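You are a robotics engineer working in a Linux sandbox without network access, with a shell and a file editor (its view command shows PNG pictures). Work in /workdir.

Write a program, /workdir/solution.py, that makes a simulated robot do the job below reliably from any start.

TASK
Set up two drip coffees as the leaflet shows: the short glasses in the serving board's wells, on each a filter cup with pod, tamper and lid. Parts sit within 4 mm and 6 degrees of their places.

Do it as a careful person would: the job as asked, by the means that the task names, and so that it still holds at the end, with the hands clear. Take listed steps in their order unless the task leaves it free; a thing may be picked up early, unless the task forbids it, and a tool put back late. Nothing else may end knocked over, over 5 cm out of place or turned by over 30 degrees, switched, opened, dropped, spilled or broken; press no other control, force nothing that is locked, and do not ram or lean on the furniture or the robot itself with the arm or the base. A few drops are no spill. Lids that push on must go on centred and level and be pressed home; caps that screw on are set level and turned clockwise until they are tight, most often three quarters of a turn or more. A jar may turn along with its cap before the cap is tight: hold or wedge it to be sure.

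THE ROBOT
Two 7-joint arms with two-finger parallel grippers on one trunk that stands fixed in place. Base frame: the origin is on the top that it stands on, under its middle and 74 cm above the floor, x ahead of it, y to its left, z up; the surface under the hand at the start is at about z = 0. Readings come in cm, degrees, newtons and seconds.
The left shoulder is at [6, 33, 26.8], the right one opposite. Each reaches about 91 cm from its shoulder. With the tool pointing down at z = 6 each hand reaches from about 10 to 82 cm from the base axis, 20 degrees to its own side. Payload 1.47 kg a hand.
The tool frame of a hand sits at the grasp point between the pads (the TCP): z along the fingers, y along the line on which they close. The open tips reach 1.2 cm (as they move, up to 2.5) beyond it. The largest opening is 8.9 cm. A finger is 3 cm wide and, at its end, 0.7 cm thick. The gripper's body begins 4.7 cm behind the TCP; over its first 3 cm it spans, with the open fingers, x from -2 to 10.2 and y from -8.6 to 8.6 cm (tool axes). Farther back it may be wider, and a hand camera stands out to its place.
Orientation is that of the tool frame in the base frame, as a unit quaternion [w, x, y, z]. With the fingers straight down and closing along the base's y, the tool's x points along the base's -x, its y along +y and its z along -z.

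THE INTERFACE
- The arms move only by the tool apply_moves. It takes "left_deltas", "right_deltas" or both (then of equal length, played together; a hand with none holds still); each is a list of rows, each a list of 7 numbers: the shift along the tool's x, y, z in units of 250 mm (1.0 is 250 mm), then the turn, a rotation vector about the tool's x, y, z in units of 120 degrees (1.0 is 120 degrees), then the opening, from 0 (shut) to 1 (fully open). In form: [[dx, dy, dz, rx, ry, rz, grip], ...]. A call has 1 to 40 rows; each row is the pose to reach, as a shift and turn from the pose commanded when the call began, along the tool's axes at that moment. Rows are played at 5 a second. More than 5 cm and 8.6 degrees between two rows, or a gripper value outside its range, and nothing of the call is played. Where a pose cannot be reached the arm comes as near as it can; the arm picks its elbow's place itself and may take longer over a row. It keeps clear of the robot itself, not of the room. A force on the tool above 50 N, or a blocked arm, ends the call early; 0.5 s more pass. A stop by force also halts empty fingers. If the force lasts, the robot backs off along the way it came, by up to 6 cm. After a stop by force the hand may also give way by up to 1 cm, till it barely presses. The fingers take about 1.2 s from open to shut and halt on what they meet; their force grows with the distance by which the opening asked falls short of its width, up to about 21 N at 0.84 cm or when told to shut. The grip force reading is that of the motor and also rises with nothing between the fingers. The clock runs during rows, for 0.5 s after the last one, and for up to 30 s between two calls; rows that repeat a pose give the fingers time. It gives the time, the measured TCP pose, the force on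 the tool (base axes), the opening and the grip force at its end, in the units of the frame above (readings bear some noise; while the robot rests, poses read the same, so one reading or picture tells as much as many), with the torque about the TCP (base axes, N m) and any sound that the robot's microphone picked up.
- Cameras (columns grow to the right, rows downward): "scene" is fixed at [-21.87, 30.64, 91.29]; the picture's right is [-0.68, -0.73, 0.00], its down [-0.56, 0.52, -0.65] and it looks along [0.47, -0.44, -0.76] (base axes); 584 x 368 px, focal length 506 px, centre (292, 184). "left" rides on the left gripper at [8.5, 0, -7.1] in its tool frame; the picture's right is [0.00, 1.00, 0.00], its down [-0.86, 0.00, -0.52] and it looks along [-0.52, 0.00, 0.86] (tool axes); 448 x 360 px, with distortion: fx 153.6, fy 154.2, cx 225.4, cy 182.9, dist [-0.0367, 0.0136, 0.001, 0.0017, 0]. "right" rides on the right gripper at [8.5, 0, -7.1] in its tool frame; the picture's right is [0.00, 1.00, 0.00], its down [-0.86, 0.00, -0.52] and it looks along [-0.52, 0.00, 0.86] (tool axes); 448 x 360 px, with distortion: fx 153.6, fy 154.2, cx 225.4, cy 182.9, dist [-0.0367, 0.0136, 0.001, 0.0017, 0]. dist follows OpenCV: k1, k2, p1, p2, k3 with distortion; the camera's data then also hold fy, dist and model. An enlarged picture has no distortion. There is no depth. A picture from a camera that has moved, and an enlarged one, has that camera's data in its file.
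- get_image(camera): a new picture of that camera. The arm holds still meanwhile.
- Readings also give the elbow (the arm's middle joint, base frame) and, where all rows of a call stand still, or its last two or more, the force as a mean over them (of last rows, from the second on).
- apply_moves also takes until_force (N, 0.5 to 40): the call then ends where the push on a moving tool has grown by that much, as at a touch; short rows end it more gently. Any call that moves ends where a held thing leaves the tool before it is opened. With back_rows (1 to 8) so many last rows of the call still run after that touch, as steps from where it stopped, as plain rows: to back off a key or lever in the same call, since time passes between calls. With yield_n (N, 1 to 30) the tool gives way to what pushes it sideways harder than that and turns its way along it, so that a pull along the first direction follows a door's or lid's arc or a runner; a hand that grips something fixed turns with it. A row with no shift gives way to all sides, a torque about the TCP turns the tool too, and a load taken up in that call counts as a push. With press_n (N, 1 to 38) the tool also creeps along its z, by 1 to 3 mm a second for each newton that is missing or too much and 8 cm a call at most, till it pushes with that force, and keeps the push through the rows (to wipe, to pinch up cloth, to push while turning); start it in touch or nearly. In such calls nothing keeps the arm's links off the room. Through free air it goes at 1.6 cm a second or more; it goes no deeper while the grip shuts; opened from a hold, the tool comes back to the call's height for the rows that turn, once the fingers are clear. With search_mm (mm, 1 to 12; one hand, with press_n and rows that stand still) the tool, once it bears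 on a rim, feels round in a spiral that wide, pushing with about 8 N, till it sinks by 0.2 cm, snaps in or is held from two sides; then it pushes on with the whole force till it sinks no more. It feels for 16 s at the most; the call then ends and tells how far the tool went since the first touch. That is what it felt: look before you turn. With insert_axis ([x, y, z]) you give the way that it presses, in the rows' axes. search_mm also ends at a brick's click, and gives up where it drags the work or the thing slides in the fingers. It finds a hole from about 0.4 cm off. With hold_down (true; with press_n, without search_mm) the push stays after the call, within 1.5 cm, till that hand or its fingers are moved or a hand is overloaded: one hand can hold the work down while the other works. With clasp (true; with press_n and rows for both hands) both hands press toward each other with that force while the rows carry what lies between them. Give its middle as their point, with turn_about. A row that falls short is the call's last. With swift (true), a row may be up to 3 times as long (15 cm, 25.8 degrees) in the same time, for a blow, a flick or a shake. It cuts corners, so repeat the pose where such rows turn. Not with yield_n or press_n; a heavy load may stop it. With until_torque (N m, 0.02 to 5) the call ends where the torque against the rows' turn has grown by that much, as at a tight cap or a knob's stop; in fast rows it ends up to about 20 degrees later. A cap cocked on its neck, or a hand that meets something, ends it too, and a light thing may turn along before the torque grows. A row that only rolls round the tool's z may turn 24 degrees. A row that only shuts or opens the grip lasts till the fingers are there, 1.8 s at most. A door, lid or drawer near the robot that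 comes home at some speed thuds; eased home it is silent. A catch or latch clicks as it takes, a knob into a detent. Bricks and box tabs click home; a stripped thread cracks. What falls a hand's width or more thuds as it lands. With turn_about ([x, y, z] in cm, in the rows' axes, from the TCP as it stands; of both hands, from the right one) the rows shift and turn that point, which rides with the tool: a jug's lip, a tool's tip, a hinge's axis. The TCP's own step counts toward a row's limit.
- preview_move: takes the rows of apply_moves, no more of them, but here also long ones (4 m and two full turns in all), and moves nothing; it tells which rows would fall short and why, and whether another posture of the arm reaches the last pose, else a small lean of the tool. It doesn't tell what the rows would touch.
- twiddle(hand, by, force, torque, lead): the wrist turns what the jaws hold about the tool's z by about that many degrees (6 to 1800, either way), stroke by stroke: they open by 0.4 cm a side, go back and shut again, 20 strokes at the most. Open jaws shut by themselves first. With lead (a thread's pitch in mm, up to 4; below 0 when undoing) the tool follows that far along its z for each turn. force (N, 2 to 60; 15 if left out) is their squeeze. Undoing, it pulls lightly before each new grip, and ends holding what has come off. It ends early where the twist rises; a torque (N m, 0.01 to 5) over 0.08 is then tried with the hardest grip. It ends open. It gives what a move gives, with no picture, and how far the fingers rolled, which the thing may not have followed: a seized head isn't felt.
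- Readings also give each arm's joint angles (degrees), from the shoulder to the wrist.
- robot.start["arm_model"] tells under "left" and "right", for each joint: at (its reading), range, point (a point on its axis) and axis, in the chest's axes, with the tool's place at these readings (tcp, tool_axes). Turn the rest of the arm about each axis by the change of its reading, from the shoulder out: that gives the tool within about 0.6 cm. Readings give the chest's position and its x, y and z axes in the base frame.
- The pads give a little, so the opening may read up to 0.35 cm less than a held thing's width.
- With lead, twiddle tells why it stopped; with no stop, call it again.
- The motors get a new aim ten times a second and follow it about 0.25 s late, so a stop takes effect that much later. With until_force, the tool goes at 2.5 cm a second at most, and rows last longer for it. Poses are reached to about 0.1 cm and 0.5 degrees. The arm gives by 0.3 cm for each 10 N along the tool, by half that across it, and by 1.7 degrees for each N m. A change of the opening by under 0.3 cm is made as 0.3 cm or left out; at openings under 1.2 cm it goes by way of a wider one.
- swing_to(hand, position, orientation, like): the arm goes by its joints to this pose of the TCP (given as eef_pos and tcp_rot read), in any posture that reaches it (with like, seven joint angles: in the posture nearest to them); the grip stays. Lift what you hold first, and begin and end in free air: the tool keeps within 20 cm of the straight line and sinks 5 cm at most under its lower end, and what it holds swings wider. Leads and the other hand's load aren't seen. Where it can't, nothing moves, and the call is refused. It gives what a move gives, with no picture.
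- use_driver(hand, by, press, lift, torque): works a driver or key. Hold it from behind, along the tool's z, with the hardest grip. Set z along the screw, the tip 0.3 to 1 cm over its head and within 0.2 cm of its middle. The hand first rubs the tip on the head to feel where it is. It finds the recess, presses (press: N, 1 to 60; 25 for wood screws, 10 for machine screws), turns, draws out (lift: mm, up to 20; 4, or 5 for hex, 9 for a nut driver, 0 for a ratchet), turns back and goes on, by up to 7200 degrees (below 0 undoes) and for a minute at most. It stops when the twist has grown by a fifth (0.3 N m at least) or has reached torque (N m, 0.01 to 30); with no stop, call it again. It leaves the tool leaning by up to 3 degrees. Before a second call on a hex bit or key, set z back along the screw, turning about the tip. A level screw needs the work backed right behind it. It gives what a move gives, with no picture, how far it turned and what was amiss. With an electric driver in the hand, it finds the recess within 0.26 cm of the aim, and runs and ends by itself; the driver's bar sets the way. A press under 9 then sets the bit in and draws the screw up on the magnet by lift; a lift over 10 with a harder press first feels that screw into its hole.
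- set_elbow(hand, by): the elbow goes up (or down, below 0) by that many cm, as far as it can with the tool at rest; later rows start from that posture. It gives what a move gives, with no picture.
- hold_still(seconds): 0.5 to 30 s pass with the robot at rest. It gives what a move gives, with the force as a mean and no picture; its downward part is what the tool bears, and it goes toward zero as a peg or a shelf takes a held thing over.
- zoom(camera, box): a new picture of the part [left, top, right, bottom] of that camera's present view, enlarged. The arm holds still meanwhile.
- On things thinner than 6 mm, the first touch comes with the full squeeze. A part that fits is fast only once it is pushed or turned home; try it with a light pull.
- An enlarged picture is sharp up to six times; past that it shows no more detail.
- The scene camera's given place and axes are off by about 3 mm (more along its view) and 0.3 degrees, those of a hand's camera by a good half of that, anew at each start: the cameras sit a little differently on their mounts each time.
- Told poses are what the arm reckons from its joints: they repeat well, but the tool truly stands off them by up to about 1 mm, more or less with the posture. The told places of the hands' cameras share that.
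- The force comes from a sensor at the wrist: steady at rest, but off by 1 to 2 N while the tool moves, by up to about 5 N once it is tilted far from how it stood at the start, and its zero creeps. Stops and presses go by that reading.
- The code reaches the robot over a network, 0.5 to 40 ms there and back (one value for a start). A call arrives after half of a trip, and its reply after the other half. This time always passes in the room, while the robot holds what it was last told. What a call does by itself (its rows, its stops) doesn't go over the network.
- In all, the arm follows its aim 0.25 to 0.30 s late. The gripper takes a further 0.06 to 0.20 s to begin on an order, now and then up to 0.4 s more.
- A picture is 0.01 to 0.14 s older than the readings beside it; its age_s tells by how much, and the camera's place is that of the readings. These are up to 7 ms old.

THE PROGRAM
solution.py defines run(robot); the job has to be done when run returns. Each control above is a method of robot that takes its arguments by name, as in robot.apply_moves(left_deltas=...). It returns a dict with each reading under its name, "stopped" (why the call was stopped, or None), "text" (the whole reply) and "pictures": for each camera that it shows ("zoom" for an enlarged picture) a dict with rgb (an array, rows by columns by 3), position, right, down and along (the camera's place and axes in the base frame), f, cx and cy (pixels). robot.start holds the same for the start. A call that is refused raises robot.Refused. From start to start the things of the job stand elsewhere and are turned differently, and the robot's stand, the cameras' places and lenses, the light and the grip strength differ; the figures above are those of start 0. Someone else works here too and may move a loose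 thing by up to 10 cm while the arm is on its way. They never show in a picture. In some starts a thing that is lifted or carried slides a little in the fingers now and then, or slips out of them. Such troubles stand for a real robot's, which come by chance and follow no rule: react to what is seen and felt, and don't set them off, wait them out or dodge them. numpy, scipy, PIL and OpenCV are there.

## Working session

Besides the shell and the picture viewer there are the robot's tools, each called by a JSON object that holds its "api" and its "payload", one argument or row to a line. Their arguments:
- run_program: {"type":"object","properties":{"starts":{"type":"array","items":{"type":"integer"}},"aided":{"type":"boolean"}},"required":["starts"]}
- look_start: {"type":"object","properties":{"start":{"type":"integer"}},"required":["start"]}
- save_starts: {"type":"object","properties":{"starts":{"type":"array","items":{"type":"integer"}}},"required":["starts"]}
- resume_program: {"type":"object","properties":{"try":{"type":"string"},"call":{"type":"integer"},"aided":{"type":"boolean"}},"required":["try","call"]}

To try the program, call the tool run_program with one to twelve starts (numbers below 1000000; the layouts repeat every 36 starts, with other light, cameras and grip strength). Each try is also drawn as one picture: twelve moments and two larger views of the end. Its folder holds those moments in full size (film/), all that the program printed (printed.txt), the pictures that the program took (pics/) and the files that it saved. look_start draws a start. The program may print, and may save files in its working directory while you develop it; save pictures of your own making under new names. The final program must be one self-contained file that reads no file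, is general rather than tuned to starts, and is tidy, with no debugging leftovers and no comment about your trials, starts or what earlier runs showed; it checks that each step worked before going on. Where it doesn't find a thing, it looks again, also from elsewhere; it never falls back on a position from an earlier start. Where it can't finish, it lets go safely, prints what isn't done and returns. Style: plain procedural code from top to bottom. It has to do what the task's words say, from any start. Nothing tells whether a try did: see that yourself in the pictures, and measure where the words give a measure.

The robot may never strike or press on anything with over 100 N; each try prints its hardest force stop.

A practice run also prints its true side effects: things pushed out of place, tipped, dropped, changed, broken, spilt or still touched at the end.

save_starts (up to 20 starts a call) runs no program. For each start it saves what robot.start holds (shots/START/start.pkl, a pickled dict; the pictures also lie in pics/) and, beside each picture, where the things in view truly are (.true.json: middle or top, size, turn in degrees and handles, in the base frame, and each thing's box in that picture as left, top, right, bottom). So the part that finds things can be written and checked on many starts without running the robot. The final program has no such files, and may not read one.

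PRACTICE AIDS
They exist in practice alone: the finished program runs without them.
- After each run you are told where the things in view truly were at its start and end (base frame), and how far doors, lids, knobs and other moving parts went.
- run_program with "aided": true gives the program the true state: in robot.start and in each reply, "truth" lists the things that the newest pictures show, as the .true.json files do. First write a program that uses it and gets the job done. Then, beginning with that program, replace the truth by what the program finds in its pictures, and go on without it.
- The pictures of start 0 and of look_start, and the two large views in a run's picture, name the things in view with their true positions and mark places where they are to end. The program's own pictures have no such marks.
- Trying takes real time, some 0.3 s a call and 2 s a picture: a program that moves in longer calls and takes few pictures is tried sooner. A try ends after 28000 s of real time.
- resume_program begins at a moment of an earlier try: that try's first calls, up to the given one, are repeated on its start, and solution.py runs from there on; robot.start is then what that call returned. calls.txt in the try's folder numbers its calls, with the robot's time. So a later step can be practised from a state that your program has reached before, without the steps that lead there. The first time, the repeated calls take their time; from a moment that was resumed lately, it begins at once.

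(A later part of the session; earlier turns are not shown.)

```bash
cd /workdir; for s in 82 83 92; do echo "=== $s"; grep -n "LOST" runs/023_start$s/dev.log | head -3; n=$(grep -n "LOST" runs/023_start$s/dev.log | head -1 | cut -d: -f1); tail -n +$((n-14)) runs/023_start$s/dev.log | cut -c1-260 | head -70; done
```

```text
=== 82
82:[ 120.6] LOST [ 33.14 -43.14  12.51] False
128:[ 167.7] LOST [21.18  5.8  23.83] False
[ 104.7]    lowered, short by -0.23 off [0.07 0.05]
    #90 apply r [31.63, -14.7, 8.7] q[34, -15, 2, 159, 1, 36, -3] F[0.1, 0.2, 0.3] op7.67 0.0N  
    #91 apply r [31.61, -14.71, 15.08] q[34, -25, 2, 154, 1, 50, -3] F[0.7, 0.1, 0.1] op7.67 0.1N  
    #92 apply r [25.04, -19.81, 14.69] q[34, -46, 2, 168, 1, 58, -3] F[0.5, 0.3, 0.2] op7.67 0.0N  
[ 109.6]   see glass look_into_stack pic 44 moved [ 0.02  0.11 -0.18] lean 0.26 match 0.78 err [-0.13, 0.04, 0.03]t0
[ 109.6] PLACED glass rel [0. 0. 0.] abs [0.02 0.11] lean 0.26
[ 109.6] choose cup 0.02 right [ 33.29 -43.     0.  ] 0 [-20. -27.   0. 161.  -0.  46.   2.]
    #94 apply r [25.05, -19.78, 14.69] q[34, -46, 2, 168, 1, 58, -3] F[0.3, 0.4, 0.0] op8.4 0.0N  
    #95 swing r [33.32, -43.06, 12.57] q[-20, -27, 0, 160, 0, 47, 2] F[-0.4, 0.7, 0.0] op8.4 0.0N  
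    #97 apply r [33.05, -43.0, 8.26] q[-20, -20, 0, 164, 0, 36, 2] F[0.0, -0.2, 0.2] op8.4 0.0N  
[ 114.7]   see cup pick pic 46 moved [ 0.05 -0.08  0.05] lean 0.73 match 0.74 err [-0.04, 0.0, 0.05]t0
    #99 apply r [33.16, -43.12, 5.3] q[-20, -13, 0, 165, 0, 28, 2] F[-0.4, 0.5, 0.0] op8.4 0.0N  
    #100 apply r [33.18, -43.13, 5.31] q[-20, -13, 0, 165, 0, 28, 2] F[-0.4, 0.5, 0.5] op5.85 22.7N  
    #101 apply r [33.14, -43.14, 12.51] q[-20, -27, -1, 161, 0, 46, 2] F[-0.3, 0.5, 0.0] op2.32 1.6N stopped in row 5 (right hand): the held thing left the tool; the commanded pose is now the 
[ 120.6] LOST [ 33.14 -43.14  12.51] False
[ 120.6]    TRUTH scene [('cup', [33.4, -43.0, 2.9], 0)]
[ 120.6]    TRUTH right [('cup', [33.4, -43.0, 2.9], 0)]
    #105 apply r [33.14, -43.15, 12.5] q[-20, -27, -1, 161, 0, 46, 2] F[0.1, 0.6, 0.3] op8.43 0.1N  
    #106 apply r [33.14, -43.15, 12.5] q[-20, -27, -1, 161, 0, 46, 2] F[0.1, 0.5, 0.4] op8.43 0.0N  
    #107 swing r [19.78, -44.5, 32.98] q[-39, -73, 0, 150, 0, 90, 1] F[-0.3, 0.1, 1.1] op8.43 0.0N  
[ 127.0] survey [('cup', [22.4, 15.8], 1.15), ('pod', [13.8, 6.0], 1.12), ('tamper', [14.3, -13.6], 1.06), ('lid', [43.4, 7.3], 1.04), ('pod', [38.2, -27.6], 1.2), ('tamper', [43.6, -8.8], 1.06), ('lid', [45.0, -18.0], 1.04), ('cup', [33.4, -42.8], 1.22)]
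[ 127.0] survey [('cup', [22.4, 15.8], 1.15), ('pod', [13.8, 6.0], 1.12), ('tamper', [14.3, -13.6], 1.06), ('lid', [43.4, 7.3], 1.04), ('pod', [38.2, -27.6], 1.2), ('tamper', [43.6, -8.8], 1.06), ('lid', [45.0, -18.0], 1.04), ('cup', [33.4, -42.8], 1.22)]
[ 127.0] survey [('cup', [22.4, 15.8], 1.15), ('pod', [13.8, 6.0], 1.12), ('tamper', [14.3, -13.6], 1.06), ('lid', [43.4, 7.3], 1.04), ('pod', [38.2, -27.6], 1.2), ('tamper', [43.6, -8.8], 1.06), ('lid', [45.0, -18.0], 1.04), ('cup', [33.4, -42.8], 1.22)]
[ 127.0] choose cup 0.03 right [ 33.43 -42.85   0.  ] 0 [-20. -27.   0. 161.  -0.  46.   3.]
    #112 swing r [33.48, -42.84, 12.61] q[-20, -27, 0, 160, 0, 46, 3] F[0.1, -0.1, 0.0] op8.43 0.0N  
    #114 apply r [33.3, -42.93, 8.16] q[-20, -19, 0, 164, 0, 36, 3] F[0.0, 0.7, 0.5] op8.43 0.0N  
[ 131.8]   see cup pick pic 52 moved [-0.01 -0.06  0.09] lean 0.72 match 0.75 err [-0.08, 0.02, 0.09]t0
    #116 apply r [33.25, -42.89, 5.37] q[-20, -13, 0, 165, 0, 28, 3] F[0.0, 0.3, 0.3] op8.43 0.1N  
    #117 apply r [33.27, -42.91, 5.38] q[-20, -13, 0, 165, 0, 28, 3] F[0.0, 0.0, 0.6] op5.71 22.4N  
    #118 apply r [33.27, -42.9, 12.6] q[-20, -27, 0, 161, 0, 46, 3] F[0.2, 0.4, -0.6] op5.71 22.3N  
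[ 137.7]   see cup check_grip pic 53 moved [ 0.04  0.06 -0.02] lean 0.67 match 0.56 err [-0.06, 0.03, 0.07]t0
[ 137.7]    grip [ 0.02 -0.07  5.33] tilt 0.00
    #120 swing r [34.81, -24.44, 18.21] q[16, -31, 0, 154, 0, 58, 2] F[-0.1, 0.4, -0.6] op5.71 22.6N  
    #121 swing r [23.89, -9.15, 17.82] q[52, -32, 1, 154, 1, 57, 0] F[0.0, 0.0, -0.6] op5.71 22.7N  
[ 141.2]   see glass set_in pic 54 moved [-0.18 -0.23 -0.02] lean 0.15 match 0.76 err [-0.1, -0.07, -0.02]t0
    #123 apply r [28.93, -2.82, 17.76] q[51, -14, 2, 140, 0, 54, 0] F[-0.2, -0.1, -0.5] op5.71 22.8N  
    #124 apply r [28.73, -2.79, 15.19] q[51, -12, 2, 143, 0, 49, 0] F[0.3, 0.7, 0.1] op5.71 21.8N  
[ 143.7]   see cup check_grip pic 55 moved [ 0.05  0.04 -0.03] lean 0.36 match 0.59 err [-0.05, 0.02, 0.04]t0
[ 143.7]    grip [ 0.08 -0.05  5.35] tilt 0.00
    #126 apply r [28.84, -2.84, 15.09] q[51, -11, 2, 142, 1, 49, 0] F[0.3, 0.6, -0.1] op5.71 22.5N  
    #127 apply r [28.8, -2.88, 13.78] q[51, -10, 2, 144, 0, 46, 0] F[-0.3, 0.3, 0.2] op5.71 22.3N stopped in row 16 (right hand): the force on the tool changed by as much as was asked; the 
[ 148.3]    lowered, short by 0.05 off [ 0.03 -0.03]
    #128 apply r [28.72, -2.88, 13.78] q[51, -10, 2, 144, 0, 46, 0] F[0.0, 0.3, -0.3] op7.64 0.2N  
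    #129 apply r [28.75, -2.89, 17.76] q[50, -14, 3, 140, 0, 54, 0] F[-0.1, 0.6, -0.1] op7.64 0.1N  
    #130 apply r [23.9, -9.14, 17.88] q[50, -32, 3, 154, 1, 57, 0] F[0.2, 0.1, 0.4] op7.64 0.0N  
[ 152.1]   see cup look_into_stack pic 56 moved [-0.06 -0.05  0.11] lean 0.84 match 0.72 err [-0.15, -0.08, 0.09]t0
[ 152.1] PLACED cup rel [0. 0. 0.] abs [-0.05 -0.07] lean 0.84
[ 152.1] choose cup 0.06 right [22.4 15.8  0. ] 0 [ 71.  15.  -0. 115.  -0.  49.  -4.]
    #132 apply r [23.91, -9.12, 17.87] q[50, -31, 3, 154, 1, 57, 0] F[0.1, 0.2, 0.1] op8.43 0.2N  
    #133 swing r [24.85, 3.22, 20.63] q[60, -10, 2, 132, 1, 59, -2] F[-0.1, 0.8, 0.3] op8.43 0.0N  
    #134 swing r [22.43, 15.77, 12.65] q[70, 15, 2, 115, 0, 50, -3] F[-0.2, 0.7, 0.3] op8.43 0.1N  
    #136 apply r [22.22, 15.71, 8.2] q[70, 20, 2, 118, -1, 43, -3] F[-0.1, 0.2, 0.2] op8.43 0.0N  
[ 159.3]   see cup pick pic 58 moved [ 0.01 -0.04 -0.05] lean 0.51 match 0.84 err [-0.04, -0.08, -0.05]t0
    #138 apply r [22.31, 15.5, 5.27] q[69, 23, 2, 119, -1, 39, -3] F[0.0, 0.3, 0.7] op8.43 0.0N  
    #139 apply r [22.31, 15.5, 5.29] q[69, 23, 2, 119, -1, 39, -3] F[0.1, 0.3, 0.8] op5.77 22.6N  
    #140 apply r [22.29, 15.52, 12.65] q[68, 15, 3, 116, -1, 49, -3] F[0.0, 0.1, -0.8] op5.77 22.7N  
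[ 165.0]   see cup check_grip pic 59 moved [-0.06  0.02 -0.05] lean 0.76 match 0.67 err [-0.08, -0.12, -0.11]t0
[ 165.0]    grip [ 0.   -0.06  5.36] tilt 0.00
    #142 swing r [21.23, 5.9, 24.24] q[59, -12, 9, 127, 2, 63, 6] F[0.1, -0.6, 0.9] op2.52 1.1N stopped (right hand): the held thing left the tool; the commanded pose is now the measured heard=thud
[ 166.7] SWINGFAIL right [ 59. -12.   9. 127.   2.  63.   6.] [ 35. -50.   0. 164.  -0.  65.  -3.] [5.81 3.81]
[ 167.7] LOST [21.18  5.8  23.83] False
[ 167.7]    TRUTH scene [('cup', [19.2, 19.0, 3.6], 104), ('pod', [13.7, 5.8, 0.8], 0), ('glass', [28.9, -2.7, 5.1], 0), ('cup', [28.9, -2.7, 11.3], 0)]
[ 167.7]    TRUTH right [('cup', [19.2, 19.0, 3.6], 104), ('pod', [13.7, 5.8, 0.8], 0), ('glass', [28.9, -2.7, 5.1], 0), ('cup', [28.9, -2.7, 11.3], 0)]
    #147 apply r [21.17, 5.8, 23.81] q[59, -11, 9, 127, 2, 63, 6] F[-0.6, 0.5, 0.4] op8.4 0.2N  
    #148 apply r [21.17, 5.8, 23.81] q[59, -11, 9, 127, 2, 63, 6] F[-0.3, 0.6, 0.4] op8.4 0.0N  
    #149 swing r [27.48, -15.01, 32.99] q[40, -50, 0, 143, 0, 75, 0] F[0.0, 0.3, 0.3] op8.4 0.1N  
[ 173.9] survey [('pod', [13.4, 5.9], 1.12), ('tamper', [43.5, -9.1], 1.06), ('lid', [43.3, 6.9], 1.05), ('pod', [38.0, -28.0], 1.2), ('tamper', [13.9, -14.1], 1.06), ('lid', [44.9, -18.1], 1.04)]
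    #154 swing r [20.04, -8.72, 33.05] q[58, -50, 1, 143, 1, 75, -1] F[0.3, 0.3, 0.3] op8.4 0.0N  
[ 176.1] survey [('tamper', [43.5, -9.1], 1.06), ('pod', [38.0, -28.0], 1.2), ('lid', [44.9, -18.1], 1.04), ('lid', [43.3, 7.0], 1.05), ('pod', [13.4, 5.6], 1.12), ('tamper', [14.0, -14.0], 1.06)]
    #159 swing r [22.9, -26.9, 33.03] q[19, -73, 0, 150, 0, 90, 0] F[0.2, 0.7, 0.5] op8.4 0.2N  
=== 83
52:[  74.5] LOST [ 12.07 -11.67  16.64] False
    #49 apply r [33.67, -27.69, 16.74] q[11, -34, 0, 158, 0, 56, 3] F[0.1, -0.3, -0.3] op7.67 0.1N  
    #50 apply r [25.93, -28.89, 16.66] q[11, -58, 1, 169, 1, 68, 4] F[-0.2, -0.1, -0.4] op7.67 0.1N  
[  56.8]   see glass look_into_stack pic 24 moved [-0.04 -0.02 -0.1 ] lean 0.29 match 0.75 err [0.04, 0.08, -0.13]t0
[  56.8] PLACED glass rel [0. 0. 0.] abs [-0.04 -0.02] lean 0.29
[  56.8] choose glass 2.19 left [ 11.85 -11.75   0.  ] 0 [ 83.   1.  -0. 127.   0.  52.  38.]
    #52 apply l [24.33, 48.38, 38.03] q[-38, -45, -1, 128, -1, 96, 1] F[-0.2, -0.2, -0.4] op8.4 0.0N  
    #53 swing r [24.35, -48.46, 38.07] q[-39, -45, -1, 128, 0, 96, 0] F[-0.8, 0.1, -0.1] op7.67 0.0N  
    #54 swing l [33.85, 21.96, 32.43] q[22, -35, 0, 132, 0, 83, 19] F[-0.5, -0.1, 0.3] op8.4 0.0N  
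    #55 swing l [11.94, -11.74, 16.59] q[74, 1, 8, 127, 0, 52, 38] F[-0.5, -0.4, 0.2] op8.4 0.0N  
    #57 apply l [11.91, -11.77, 10.26] q[80, 7, 2, 131, -1, 42, 38] F[-0.4, 0.1, -0.3] op8.4 0.1N  
[  68.1]   see glass pick pic 26 moved [-0.06  0.14 -0.1 ] lean 0.54 match 0.57 err [0.27, 0.16, -0.1]t0
    #59 apply l [12.08, -11.61, 7.26] q[80, 11, 2, 132, -1, 37, 38] F[-0.2, -0.4, -0.1] op8.4 0.1N  
    #60 apply l [12.07, -11.62, 7.28] q[80, 11, 2, 132, -1, 37, 38] F[-0.5, -0.5, -0.1] op5.91 26.7N  
    #61 apply l [12.07, -11.67, 16.64] q[79, 0, 4, 127, 0, 52, 37] F[-0.5, -0.3, -0.2] op3.51 1.5N stopped in row 7 (left hand): the held thing left the tool; the commanded pose is now the  
[  74.5] LOST [ 12.07 -11.67  16.64] False
[  74.5]    TRUTH scene [('glass', [21.6, -8.3, 2.7], 86)]
[  74.5]    TRUTH left [('glass', [21.6, -8.3, 2.7], 86)]
    #65 apply l [12.08, -11.67, 16.63] q[79, 0, 4, 127, 0, 52, 37] F[-0.4, -0.1, -0.2] op8.48 0.0N  
    #66 apply l [12.08, -11.67, 16.63] q[79, 0, 4, 127, 0, 52, 37] F[-0.5, -0.2, -0.3] op8.48 0.0N  
    #67 swing l [12.6, -4.45, 33.03] q[79, -29, 1, 131, 0, 66, 0] F[-0.7, -0.1, -0.1] op8.48 0.1N  
[  80.9] survey [('tamper', [36.2, 6.2], 0.97), ('lid', [40.3, -2.8], 0.98), ('lid', [50.6, -31.6], 1.0), ('cup', [46.6, -51.2], 1.13), ('tamper', [23.9, -44.2], 1.05), ('pod', [54.9, -40.4], 0.97), ('cup', [23.3, -0.2], 1.18), ('pod', [17.0, 9.3], 0.95)]
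    #72 swing l [19.97, 8.71, 33.04] q[58, -50, 1, 143, 1, 75, -1] F[-0.4, 0.2, 0.3] op8.48 0.1N  
    #77 swing l [22.42, -12.13, 33.05] q[67, -9, 3, 114, 0, 64, 0] F[-0.6, 0.4, -0.1] op8.48 0.1N  
[  85.9] survey [('lid', [50.6, -31.6], 1.0), ('cup', [46.6, -51.2], 1.13), ('tamper', [23.9, -44.2], 1.05), ('pod', [54.9, -40.4], 0.97), ('lid', [40.7, -2.8], 0.99), ('cup', [23.3, 0.1], 1.18), ('pod', [16.8, 10.2], 1.1), ('tamper', [36.6, 6.0], 1.06)]
    #79 swing l [38.28, 13.83, 37.27] q[17, -25, 12, 118, 3, 80, 13] F[-0.4, 0.0, 0.0] op8.48 0.0N  
    #80 swing l [24.33, 48.37, 38.0] q[-39, -45, -1, 128, 0, 96, 1] F[-0.4, -0.1, 0.2] op8.48 0.0N  
    #81 swing r [22.88, -26.87, 32.97] q[20, -73, 0, 150, 0, 90, 0] F[-0.6, -0.2, -0.1] op7.67 0.1N  
    #88 swing r [41.49, -26.76, 40.12] q[10, -31, 0, 120, 0, 79, 0] F[-0.4, 0.0, -0.1] op7.67 0.0N  
    #89 swing r [64.0, -33.07, 33.01] q[4, 10, -5, 91, 1, 66, -1] F[0.0, -0.3, -0.4] op7.67 0.0N  
    #96 swing r [53.56, 0.1, 32.96] q[35, 10, -1, 91, 0, 67, 0] F[-0.2, -0.2, -1.0] op7.67 0.1N  
    #97 swing r [25.91, 21.43, 32.95] q[68, 10, 2, 91, -1, 67, 0] F[-0.6, -0.3, 0.0] op7.67 0.1N  
    #104 swing r [45.67, -22.39, 38.67] q[14, -17, 1, 110, 0, 81, 0] F[0.0, -0.1, -0.3] op7.67 0.0N  
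    #105 swing r [24.36, -48.4, 38.03] q[-39, -45, -1, 128, 0, 96, 1] F[-0.3, -0.4, -0.1] op7.67 0.1N  
    #106 swing l [38.78, 24.13, 41.74] q[15, -29, 0, 114, 0, 89, 0] F[-0.3, -0.1, 0.0] op8.48 0.0N  
    #107 swing l [25.71, -21.53, 32.93] q[67, 10, 3, 91, -1, 67, 1] F[-0.9, 0.1, -0.4] op8.48 0.0N  
    #114 swing l [21.25, 0.36, 40.04] q[64, -31, 1, 121, -1, 78, 0] F[-0.6, -0.3, 0.1] op8.48 0.1N  
    #115 swing l [15.04, 17.38, 32.96] q[61, -72, 0, 150, 0, 90, 1] F[-0.8, -0.4, -0.1] op8.48 0.0N  
    #119 swing l [34.05, 32.99, 33.05] q[0, -50, 0, 143, 0, 75, 0] F[-0.5, 0.0, 0.2] op8.48 0.1N  
    #123 swing l [24.31, 48.42, 38.0] q[-39, -45, -1, 129, 0, 96, 1] F[-1.0, 0.0, 0.0] op8.48 0.2N  
    #124 swing r [23.97, -33.04, 32.98] q[0, -73, 0, 150, 0, 90, 0] F[-0.1, -0.5, -0.3] op7.67 0.0N  
[ 124.5] survey [('cup', [23.0, -0.0], 1.18), ('glass', [50.0, -38.2], 0.64), ('pod', [55.1, -40.4], 0.97), ('lid', [51.0, -31.7], 1.0), ('pod', [16.7, 10.1], 1.14), ('glass', [38.7, -8.5], 0.7), ('tamper', [36.3, 6.2], 1.08), ('lid', [40.3, -2.9], 1.02), ('cu
[ 124.5] FALLEN glass 23 0.40 [22.  -8.5 86.  19.6] 0.28 [21.4 -8.8 63.5 15.5] 0.25 [20.6 -8.6 28.8 36. ] 0.24 [ 22.1  -8.5  87.5 205.6]
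[ 124.5] choose glass inf
    #128 swing r [24.34, -48.49, 38.04] q[-39, -45, -1, 128, 0, 96, 1] F[-0.2, -0.2, -0.2] op7.67 0.0N  
    #129 swing l [24.37, 48.42, 38.03] q[-39, -45, -1, 128, 0, 96, 1] F[-0.4, 0.2, 0.2] op8.48 0.1N  
    #130 swing r [24.35, -48.44, 38.03] q[-39, -45, -1, 128, 0, 96, 1] F[-0.2, -0.1, 0.0] op7.67 0.2N  
[ 139.5] END [('glass', [21.6, -8.3, 2.7], 86)]
[ 139.5] real time 201.00 cpu 26.40
=== 92
56:[  77.8] LOST [ 41.17 -31.76  20.25] False
[  64.6]   see glass look_into_stack pic 35 moved [ 0.04  0.01 -0.09] lean 0.20 match 0.77 err [-0.04, -0.27, 0.16]t0
[  64.6] PLACED glass rel [0. 0. 0.] abs [0.04 0.01] lean 0.20
[  64.6] choose glass 1.53 right [ 54.82 -28.66   0.  ] 0 [  5.   8.  -0. 118.   0.  54.  -2.]
    #65 apply r [29.71, -31.69, 16.54] q[3, -46, 0, 165, 0, 62, 3] F[0.0, -0.2, 0.1] op8.4 0.1N  
    #66 swing r [54.85, -28.63, 16.6] q[5, 8, 0, 118, 0, 54, -2] F[0.0, -0.2, 0.2] op8.4 0.4N  
    #68 apply r [54.77, -28.73, 10.19] q[4, 14, 0, 122, 0, 44, -2] F[-0.3, -0.1, 0.0] op8.4 0.1N  
[  69.8]   see glass pick pic 37 moved [ 0.07 -0.04  0.14] lean 0.27 match 0.53 err [0.07, -0.36, 0.14]t0
    #70 apply r [54.84, -28.68, 7.34] q[5, 17, 0, 123, 0, 40, -2] F[0.0, 0.0, 0.1] op8.4 0.0N  
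    #71 apply r [54.83, -28.65, 7.35] q[4, 17, 0, 123, 0, 40, -2] F[0.1, 0.1, 0.4] op5.81 27.4N  
    #72 apply r [54.83, -28.61, 16.61] q[4, 8, 1, 118, 0, 54, -2] F[-0.2, -0.3, -1.4] op5.81 26.7N  
[  76.1]   see glass check_grip pic 38 moved [ 0.09 -0.33  0.12] lean 0.10 match 0.52 err [0.02, -0.32, 0.13]t0
[  76.1]    grip [0.05 0.34 7.18] tilt 0.00
    #74 swing r [41.17, -31.76, 20.25] q[2, -22, 0, 143, 0, 58, 25] F[0.1, -0.6, -0.2] op2.4 1.6N stopped (right hand): the held thing left the tool; the commanded pose is now the measured 
[  77.8] SWINGFAIL right [  2. -22.   0. 143.  -0.  58.  25.] [ -2. -58.  -0. 173.  -0.  65.  58.] [4.05 1.5 ]
[  77.8] LOST [ 41.17 -31.76  20.25] False
[  77.8]    TRUTH scene [('glass', [38.2, -32.3, 5.1], 0), ('pod', [45.4, -22.1, 0.8], 0), ('glass', [48.2, -49.4, 2.7], 86)]
[  77.8]    TRUTH right [('glass', [38.2, -32.3, 5.1], 0), ('pod', [45.4, -22.1, 0.8], 0), ('glass', [48.2, -49.4, 2.7], 86)]
    #78 apply r [41.22, -31.74, 20.26] q[2, -22, 0, 143, 0, 58, 24] F[0.1, -0.2, -0.3] op8.45 0.0N  
    #79 apply r [41.22, -31.74, 20.26] q[2, -22, 0, 143, 0, 58, 24] F[0.0, -0.1, 0.3] op8.45 0.1N  
    #80 swing r [24.33, -48.42, 38.01] q[-38, -45, -1, 128, -1, 96, 0] F[-0.1, -0.2, 0.1] op8.45 0.0N  
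    #81 swing l [43.28, -11.28, 33.01] q[49, 10, 1, 91, 0, 67, 0] F[0.7, 0.0, -0.1] op8.88 0.0N  
[  87.1] survey [('cup', [19.4, -15.1], 1.15), ('lid', [39.1, 5.9], 1.09), ('cup', [50.2, -57.4], 1.06), ('tamper', [25.2, -5.0], 1.07), ('tamper', [68.7, -24.4], 1.06), ('pod', [52.6, -16.9], 1.15), ('pod', [45.5, -21.9], 1.12), ('lid', [35.8, -10.3], 1.06)]
    #86 swing l [38.03, -22.32, 32.97] q[59, 24, 1, 73, 0, 72, 0] F[0.4, -0.1, -0.2] op8.88 0.0N  
[  89.2] survey [('cup', [19.4, -15.1], 1.15), ('lid', [39.1, 5.9], 1.09), ('cup', [50.2, -57.4], 1.06), ('tamper', [25.2, -5.0], 1.07), ('tamper', [68.6, -24.4], 1.06), ('pod', [45.6, -21.9], 1.19), ('pod', [52.7, -17.1], 1.15), ('lid', [35.9, -10.4], 1.06)]
    #93 swing l [44.32, 11.14, 40.53] q[30, -11, 0, 101, 0, 84, 0] F[0.7, 0.0, 0.0] op8.88 0.1N  
    #94 swing l [30.02, 32.98, 38.01] q[0, -45, 0, 128, 0, 96, 0] F[0.2, 0.0, -0.3] op8.88 0.0N  
    #95 swing r [32.09, -32.89, 35.41] q[1, -48, 0, 136, 0, 86, 0] F[-0.2, -0.4, -0.1] op8.45 0.2N  
    #96 swing r [27.41, -14.97, 32.95] q[40, -50, 0, 143, 0, 75, 0] F[0.1, -0.4, -0.2] op8.45 0.0N  
    #103 swing r [63.99, -33.01, 33.0] q[4, 10, -4, 91, 1, 67, 0] F[0.1, -0.2, -0.4] op8.45 0.0N  
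    #110 swing r [35.03, 17.22, 32.98] q[58, 10, 2, 91, 0, 67, 0] F[-0.3, -0.5, -0.2] op8.45 0.1N  
    #117 swing r [37.32, -15.03, 40.08] q[28, -31, 1, 120, 0, 79, 0] F[-0.1, -0.1, -0.2] op8.45 0.1N  
    #118 swing r [23.99, -32.94, 33.03] q[0, -72, 0, 150, 0, 90, 0] F[0.1, -0.4, 0.0] op8.45 0.0N  
    #124 swing r [24.37, -48.47, 38.07] q[-39, -45, -1, 128, 0, 96, 1] F[0.1, 0.1, -0.6] op8.45 0.1N  
    #125 swing l [31.68, 15.05, 35.68] q[35, -37, 0, 130, 0, 81, 0] F[0.3, -0.3, 0.1] op8.88 0.0N  
    #126 swing l [18.99, -2.69, 32.98] q[70, -29, 0, 131, 0, 66, 0] F[0.1, 0.1, -0.2] op8.88 0.0N  
    #131 swing l [31.73, 15.13, 35.72] q[35, -37, 0, 130, 0, 81, 0] F[0.3, -0.1, 0.0] op8.88 0.0N  
    #132 swing l [30.04, 33.04, 38.03] q[0, -45, 0, 128, 0, 96, 0] F[0.3, -0.3, 0.0] op8.88 0.1N  
    #133 swing r [39.96, -20.61, 36.82] q[20, -27, 0, 121, 0, 80, 0] F[0.0, -0.2, -0.4] op8.45 0.1N  
    #134 swing r [14.43, 14.28, 32.98] q[77, -9, 3, 114, 0, 64, 0] F[0.0, -0.1, -0.8] op8.45 0.1N  
    #138 swing r [40.01, -20.52, 36.72] q[18, -27, 2, 121, 0, 80, 0] F[-0.1, 0.1, -0.6] op8.45 0.0N  
    #139 swing r [24.37, -48.31, 37.93] q[-39, -45, -1, 129, 0, 96, 1] F[0.0, 0.1, -0.5] op8.45 0.1N  
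    #140 swing l [35.67, 12.19, 36.76] q[34, -27, 1, 121, 0, 80, 0] F[0.3, 0.0, -0.1] op8.88 0.0N  
    #141 swing l [22.48, -12.03, 33.02] q[67, -10, 3, 114, 1, 64, -1] F[0.5, 0.1, -0.1] op8.88 0.1N  
[ 135.2] NOROUTE left [ 67. -10.   3. 114.   1.  64.  -1.] [-100.  -50.    0.  143.    0.   75.    0.] [5.85 3.45]
[ 135.2] survey [('pod', [52.4, -17.4], 1.15), ('tamper', [68.5, -25.0], 1.07), ('lid', [39.2, 5.9], 1.09), ('pod', [45.6, -22.3], 1.19), ('cup', [50.2, -57.5], 1.06), ('cup', [19.6, -14.5], 1.15), ('tamper', [25.0, -4.6], 1.09), ('lid', [35.8, -10.2], 1.06)]
[ 135.2] FALLEN glass 13 0.29 [ 48.6 -50.1  84.9 226.7] 0.24 [ 48.6 -50.2  89.3  40.5] 0.23 [ 49.4 -49.   86.1 231.3] 0.23 [ 48.6 -48.8  38.6 184.9]
    #143 swing l [35.63, 12.19, 36.73] q[33, -27, 2, 121, 0, 80, 0] F[0.5, -0.1, -0.3] op8.88 0.1N  
    #144 swing l [29.98, 32.95, 37.96] q[0, -45, 0, 129, 0, 96, 0] F[0.3, -0.2, -0.1] op8.88 0.1N  
    #145 swing r [24.42, -48.43, 37.97] q[-39, -45, -1, 129, 0, 96, 1] F[-0.2, 0.0, -0.3] op8.45 0.0N  
[ 151.4] END [('glass', [48.2, -49.4, 2.7], 86)]
[ 151.4] real time 222.44 cpu 28.02
```

```bash
cd /workdir; grep -c LOST runs/0{18,21,22,23}_*/dev.log | grep -v ":0"
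```

```text
runs/018_start51/dev.log:1
runs/021_start67/dev.log:1
runs/021_start70/dev.log:1
runs/022_start67/dev.log:1
runs/022_start74/dev.log:1
runs/022_start75/dev.log:1
runs/022_start76/dev.log:1
runs/022_start79/dev.log:1
runs/023_start76/dev.log:1
runs/023_start82/dev.log:2
runs/023_start83/dev.log:1
runs/023_start87/dev.log:2
runs/023_start88/dev.log:1
runs/023_start92/dev.log:1
```

```bash
cd /workdir; grep -v "^    #" runs/023_start82/dev.log | tail -5 | cut -c1-250; echo; grep -A1 " LOST" runs/0{18,21,22,23}_*/dev.log | grep -v "^--" | cut -c1-230; cat tmp/lying.py; cat tmp/sim.py; cat dev/drop.py
```

```text
[ 312.1] FALLEN cup 1 0.36 [ 18.4  19.  103.7  61.2] 0.34 [ 18.8  22.2 104.8  97.1] 0.32 [ 19.4  19.1  65.5 261.6] 0.30 [ 18.7  25.4 104.3 275.7]
[ 312.1] choose cup 19.81 left [16.99 16.5   4.33] 46 [  39.  -16.  -51.  167.   31.   69. -146.]
[ 322.9] FALLEN cup 1 0.45 [ 18.7  19.9  74.  273.5] 0.43 [ 18.3  19.5 105.1  -0.6] 0.41 [ 18.9  18.6 104.1  96.6] 0.39 [19.4 18.5 33.4 67.6]
[ 329.4] END [('cup', [19.2, 19.0, 3.6], 104)]
[ 329.4] real time 447.16 cpu 54.71

runs/018_start51/dev.log:[ 174.9] LOST pod [32.75 19.36  8.73] False
runs/018_start51/dev.log-[ 174.9]    TRUTH scene [('pod', [32.7, 19.4, 0.8], 0)]
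runs/021_start67/dev.log:[  91.6] LOST glass [79.13  0.6  15.51] False
runs/021_start67/dev.log-[  91.6]    TRUTH scene [('glass', [72.7, 7.1, 2.8], 86)]
runs/021_start70/dev.log:[ 119.9] LOST cup [21.49 -0.49 19.41] False
runs/021_start70/dev.log-[ 119.9]    TRUTH scene [('cup', [18.6, 0.0, 2.9], 0), ('pod', [18.4, 6.8, 0.8], 0), ('glass', [24.4, -10.2, 5.1], 0)]
runs/022_start67/dev.log:[ 181.5] LOST [57.54 31.65  8.82] False
runs/022_start67/dev.log-[ 181.5]    TRUTH scene [('pod', [57.3, 31.6, 0.8], 0), ('lid', [48.8, 27.4, 1.5], 0)]
runs/022_start74/dev.log:[ 300.5] LOST [ 40.59 -60.47  12.65] False
runs/022_start74/dev.log-[ 300.5]    TRUTH scene [('tamper', [34.7, -60.6, 1.5], 0)]
runs/022_start75/dev.log:[ 274.6] LOST [ 27.34 -28.69  10.19] False
runs/022_start75/dev.log-[ 274.6]    TRUTH scene [('tamper', [26.8, -29.1, 1.5], 0)]
runs/022_start76/dev.log:[  89.4] LOST [70.1  41.02 13.53] False
runs/022_start76/dev.log-[  89.4]    TRUTH scene [('glass', [70.3, 41.2, 3.9], 0)]
runs/022_start79/dev.log:[  93.2] LOST [ 54.21 -57.51  12.54] False
runs/022_start79/dev.log-[  93.2]    TRUTH scene [('cup', [56.7, -56.7, 2.9], 0)]
runs/023_start76/dev.log:[ 172.0] LOST [32.91 38.33 12.55] False
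runs/023_start76/dev.log-[ 172.0]    TRUTH scene [('cup', [33.3, 38.3, 2.9], 0)]
runs/023_start82/dev.log:[ 120.6] LOST [ 33.14 -43.14  12.51] False
runs/023_start82/dev.log-[ 120.6]    TRUTH scene [('cup', [33.4, -43.0, 2.9], 0)]
runs/023_start82/dev.log:[ 167.7] LOST [21.18  5.8  23.83] False
runs/023_start82/dev.log-[ 167.7]    TRUTH scene [('cup', [19.2, 19.0, 3.6], 104), ('pod', [13.7, 5.8, 0.8], 0), ('glass', [28.9, -2.7, 5.1], 0), ('cup', [28.9, -2.7, 11.3], 0)]
runs/023_start83/dev.log:[  74.5] LOST [ 12.07 -11.67  16.64] False
runs/023_start83/dev.log-[  74.5]    TRUTH scene [('glass', [21.6, -8.3, 2.7], 86)]
runs/023_start87/dev.log:[ 209.5] LOST [ 34.1  -22.65  18.52] False
runs/023_start87/dev.log-[ 209.5]    TRUTH scene [('pod', [33.1, -10.3, 10.0], 0), ('glass', [33.2, -10.3, 5.1], 0), ('cup', [33.1, -10.3, 11.3], 0), ('pod', [32.2, -20.3, 0.8], 0), ('tamper', [29.9, -33.0, 1.5], 0)]
runs/023_start87/dev.log:[ 240.1] LOST [18.67 -2.83 20.65] False
runs/023_start87/dev.log-[ 240.1]    TRUTH scene [('glass', [20.7, -10.8, 5.1], 0), ('cup', [20.7, -10.7, 11.3], 0), ('tamper', [26.5, 5.3, 1.5], 0), ('pod', [17.8, -1.9, 0.8], 0)]
runs/023_start88/dev.log:[ 281.0] LOST [81.21  0.18  9.25] False
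runs/023_start88/dev.log-[ 281.0]    TRUTH scene [('tamper', [82.3, -0.1, 1.5], 0), ('lid', [73.2, 10.2, 1.5], 0)]
runs/023_start92/dev.log:[  77.8] LOST [ 41.17 -31.76  20.25] False
runs/023_start92/dev.log-[  77.8]    TRUTH scene [('glass', [38.2, -32.3, 5.1], 0), ('pod', [45.4, -22.1, 0.8], 0), ('glass', [48.2, -49.4, 2.7], 86)]
src=open('/workdir/tmp/sim.py').read(); exec(src[:src.index('def survey') if 'def survey' in src else src.index('if __name__')])
import multiprocessing,collections
def case(a):
    n,seed,kind=a; robot=Sim(n); r=np.random.default_rng(seed*100+n)
    note(robot.start); load_arms(robot.start)
    WORLD.update(table=None, wall=None, leaflet=None, board=None, lost=None, loose=[], stacks=[dict(parts=[], offset=np.zeros(3)) for _ in range(2)])
    look_around(robot)
    mine=[p for p in robot.parts if p['kind']==kind][seed%2]
    WORLD['loose']=[dict(p,axis=UP,score=1.0) for p in robot.parts if STEPS.index(p['kind'])>STEPS.index(kind)]
    for st in WORLD['stacks']: st['parts']=list(STEPS[:STEPS.index(kind)])
    WORLD['stacks'][0]['parts'].append(kind)
    for _ in range(200):
        b=r.uniform(0,360); xy=mine['at']+heading(b)*r.uniform(4,10)
        pose=np.array([[*xy[:2],LYING[kind],b+r.normal()*25]])
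        (base,),(axis,)=settled(kind,pose)
        pts=np.array([base+axis*h for h in np.linspace(0.5,PARTS[kind]['height']-0.5,5)])
        WORLD['loose'].append(None); WORLD['loose'].pop()
        if base[2]<4.3 and on_table(pts,2).all() and room_gap(pts*[1,1,0]+UP*1.0,dict(kind=1)).min()>PARTS[kind]['radius']*0.85: break
    else: return n,seed,None
    part=dict(kind=kind,at=base,axis=axis,score=DOUBTFUL); WORLD['loose'].append(part)
    c=choose(kind)
    return n,seed,(int(round(tilt_of(c[2]))) if c else 'inf'),(base+axis*3.9).round(1),round(float(pose[0,3]%360)),round(float(room_gap(pts*[1,1,0]+UP,part).min()),1)
if __name__=='__main__':
    with multiprocessing.Pool(2) as pool: R=pool.map(case,[(n,s,sys.argv[1]) for n in range(36) for s in range(int(sys.argv[2]))])
    _print(collections.Counter(r[2] for r in R))
    for r in R:
        if r[2]=='inf': _print(r)
import glob,pickle,time,sys,os
os.environ['OMP_NUM_THREADS']='1'; os.environ['OPENBLAS_NUM_THREADS']='1'
for f in sorted(glob.glob('/workdir/dev/p[0-9]_*.py')): exec(compile(open(f).read(),f,'exec'))
np.set_printoptions(suppress=True,precision=1,linewidth=200)
allt=pickle.load(open('/workdir/tmp/allt.pkl','rb'))
KIND={'short glass':'glass','filter cup':'cup','coffee pod':'pod','coffee tamper':'tamper','filter lid':'lid'}
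LOG=[]
_print=print
def print(*a,**k):
    if not str(a[0]).startswith("All parts"): _print(*a,**k)
def dbg(*a): LOG.append(' '.join(f'{x:.2f}' if isinstance(x,float) else str(x) for x in a))
class SPY:
    dump=judge=mark=staticmethod(lambda *a:None)
class Sim:
    class Refused(Exception): pass
    def __init__(s,n):
        s.start=pickle.load(open(f'/workdir/shots/{n%36}/start.pkl','rb')); s.n=n; s.swings=0; s.short=0; s.own=9; s.qs=[]
        s.parts=[dict(kind=KIND[t['name']],at=np.array([*t['centre'][:2],0.])) for t in allt[n%36] if t['name'] in KIND]; s.held={}
        if n>=36:
            r=np.random.default_rng(n)
            for p in r.choice(s.parts,3):
                p['shift']=heading(r.uniform(0,360))*r.uniform(4,10)
    def reply(s,h,q,**k):
        p,R=forward(h,q)[:2]; x,y,z,w=Rotation.from_matrix(R[0]).as_quat()
        if h in s.held: s.held[h][0]['at']=p[0]+R[0]@s.held[h][1]
        s.qs.append((h,q))
        return {h+'_eef_pos':p[0],h+'_tcp_rot':[w,x,y,z],h+'_joint angles':q,'stopped':None,**k}
    def swing_to(s,hand,position,orientation,like): s.swings+=1; return s.reply(hand,np.array(like))
    def apply_moves(s,until_force=None,**k):
        (name,rows),=k.items(); h=name[:-7]; p,R=tool_pose(h); q=posture(h)
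        for r in rows[::3]+rows[-1:]:
            goal=p+R@np.array(r[:3])*25
            if until_force and h in s.held and s.held[h][0]['kind']!='pod': goal=goal+UP*0.4*(r is rows[-1])
            q,ok=solve(h,q,goal,R@Rotation.from_rotvec(np.array(r[3:6])*120,degrees=True).as_matrix()); q=q[0]
            if not ok[0]: s.short+=1
        w=r[6]*8.87; p,R=(x[0] for x in forward(h,q)[:2]); F=0
        if h in s.held and w>PARTS[s.held[h][0]['kind']]['width']:
            part=s.held.pop(h)[0]; part['at'][2]=PARTS[part['kind']]['seat'] if part['at'][2]>.8 else 0
        elif h not in s.held:
            for part in s.parts:
                if w<PARTS[part['kind']]['width'] and np.linalg.norm(part['at']+UP*PARTS[part['kind']]['height']-p)<3.5 and ARMS[h]['load'] and ARMS[h]['load']['kind']==part['kind']: s.held[h]=(part,(part['at']-p)@R)
        if h in s.held: w=PARTS[s.held[h][0]['kind']]['width']; F=20
        return s.reply(h,q,**{h+'_opening':w,h+'_finger_force':F})
def look_around(robot):
    T=allt[robot.n%36]
    for t in T:
        at=np.array([*t['centre'][:2],0])
        if 'board' in t['name']: WORLD['board']=dict(at=at,yaw=t['yaw'])
        elif 'leaflet' in t['name']: WORLD['leaflet']=dict(at=at-9.65*heading(t['yaw']+90),yaw=t['yaw']+90)
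    f=f'/workdir/tmp/world/{robot.n%36}.pkl'
    if os.path.exists(f):
        W=pickle.load(open(f,'rb')); WORLD.update(wall=W['wall'],table=W['table'])
    else:
        L=WORLD['leaflet']; d=heading(L['yaw'])
        WORLD['wall']=dict(at=d*max(L['at']@d+26,*(ARMS[h]['point'][0]@d+11 for h in HANDS)),yaw=L['yaw'])
        pts=[p['at'][:2]+9*heading(a)[:2] for p in robot.parts for a in range(0,360,45)]+[ARMS[h]['point'][0][:2] for h in HANDS]
        WORLD['table']=cv2.convexHull(np.array(pts,np.float32))
    for hand in HANDS:
        tcp=tool_pose(hand)[0]; move(robot,hand,tcp+UP*max(34-tcp[2],0)); q=posture(hand); swing(robot,hand,np.array([*q[:6],-70*np.sign(q[6])])); ARMS[hand]['rest']=posture(hand)
    for hand in HANDS:
        park(robot,hand)
    return True
def take(robot,hand,box=None): return dict(robot=robot,hand=hand)
def take_of(robot,hand,point,size):
    for p in robot.parts:
        if 'shift' in p and apart(p['at'],point)<2:
            to=p['at']+p.pop('shift'); me=[x for x in WORLD['loose'] if apart(x['at'],p['at'])<1]
            if room_gap(to[None]+UP,me[0] if me else p)[0]>PARTS[p['kind']]['radius']+2 and on_table([to],5)[0] and min(apart(to,ARMS[h]['point'][0]) for h in HANDS)<86 and min(apart(to,x) for x in [np.zeros(3)]+[ARMS[h]['point'][0] for h in HANDS])>11: p['at']=to
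    return dict(robot=robot,hand=hand)
def sightings(pic):
    cam=camera_at(pic['hand'],*tool_pose(pic['hand']))
    return [dict(kind=p['kind'],at=p['at'].copy(),axis=UP,score=1.) for p in pic['robot'].parts if p['at'][2]<.1 and project(cam,p['at'])[2] and lean_of(unit(cam['position']-p['at']))<48]
def fallen(*a): return None
def inspect(robot,hand,kind,base,axis=UP,*a,**k):
    if kind=='well': return base,UP
    p=min((p for p in robot.parts if p['kind']==kind),key=lambda p:np.linalg.norm(p['at']-base))
    return (p['at'].copy(),axis) if np.linalg.norm(p['at']-base)<1.5 else None
def one(n,verbose=False):
    LOG.clear(); t=time.time(); r=Sim(n)
    try: run(r)
    except Exception as e:
        import traceback; dbg('EXC',traceback.format_exc()[-300:])
    done=sum(len(s['parts']) for s in WORLD['stacks'])
    costs=[float(l.split()[2]) for l in LOG if l.startswith('choose')]
    print(n,'done',done,'swings',r.swings,'short',r.short,'relays',sum(l.startswith('RELAY') for l in LOG),'noroute',sum(l.startswith('NOROUTE') for l in LOG),'costs',np.round(costs).astype(int).tolist() if np.isfinite(costs).all() else costs,'t%.0f'%(time.time()-t),flush=True)
    if verbose: print('\n'.join(l[:220] for l in LOG if l.split()[0] in verbose))
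    return r
if __name__=='__main__':
    v=sys.argv[2].split(',') if len(sys.argv)>2 else False
    for n in eval(sys.argv[1]): one(n,v)

# ---- dev harness: lets a part fall on purpose, to try the recovery
_pick = pick
_rng = np.random.default_rng()
_todo = list(DROPS)
def pick(robot, hand, part, grip, q):
    ok = _pick(robot, hand, part, grip, q)
    kind = part['kind']
    if ok and kind in _todo and part['axis'] is UP:
        _todo.remove(kind)
        tcp, axes = tool_pose(hand)
        ang = _rng.uniform(*DROP_TILT[kind]) * _rng.choice([-1, 1])
        for ang in (ang, -ang, ang, -ang, ang / 2, -ang / 2, 0):
            a2 = axes @ Rotation.from_euler('y', ang, degrees=True).as_matrix()
            to = tcp + heading(_rng.uniform(0, 360)) * _rng.uniform(0, DROP_SHIFT) + UP * _rng.uniform(0, 3)
            if kind not in LYING: to = tcp + unit((WORLD['board']['at'] - tcp) * [1, 1, 0] + _rng.normal(size=3) * [5, 5, 0]) * _rng.uniform(3, 14) + UP * _rng.uniform(2, 10)
            qq, good = solve(hand, posture(hand), to, a2[None])
            if good[0] and clearance(hand, qq, ARMS[hand]['opening'], ARMS[hand]['load'], None, False)[0] > 0.5: break
        else: to = tcp + UP * 3
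        move(robot, hand, to, a2)
        load, ARMS[hand]['load'] = ARMS[hand]['load'], None
        move(robot, hand, opening=PARTS[kind]['gape'])
        dbg('DROP', kind, float(ang), to)
        move(robot, hand, tcp, axes)
        ARMS[hand]['load'] = load
    return ok
```

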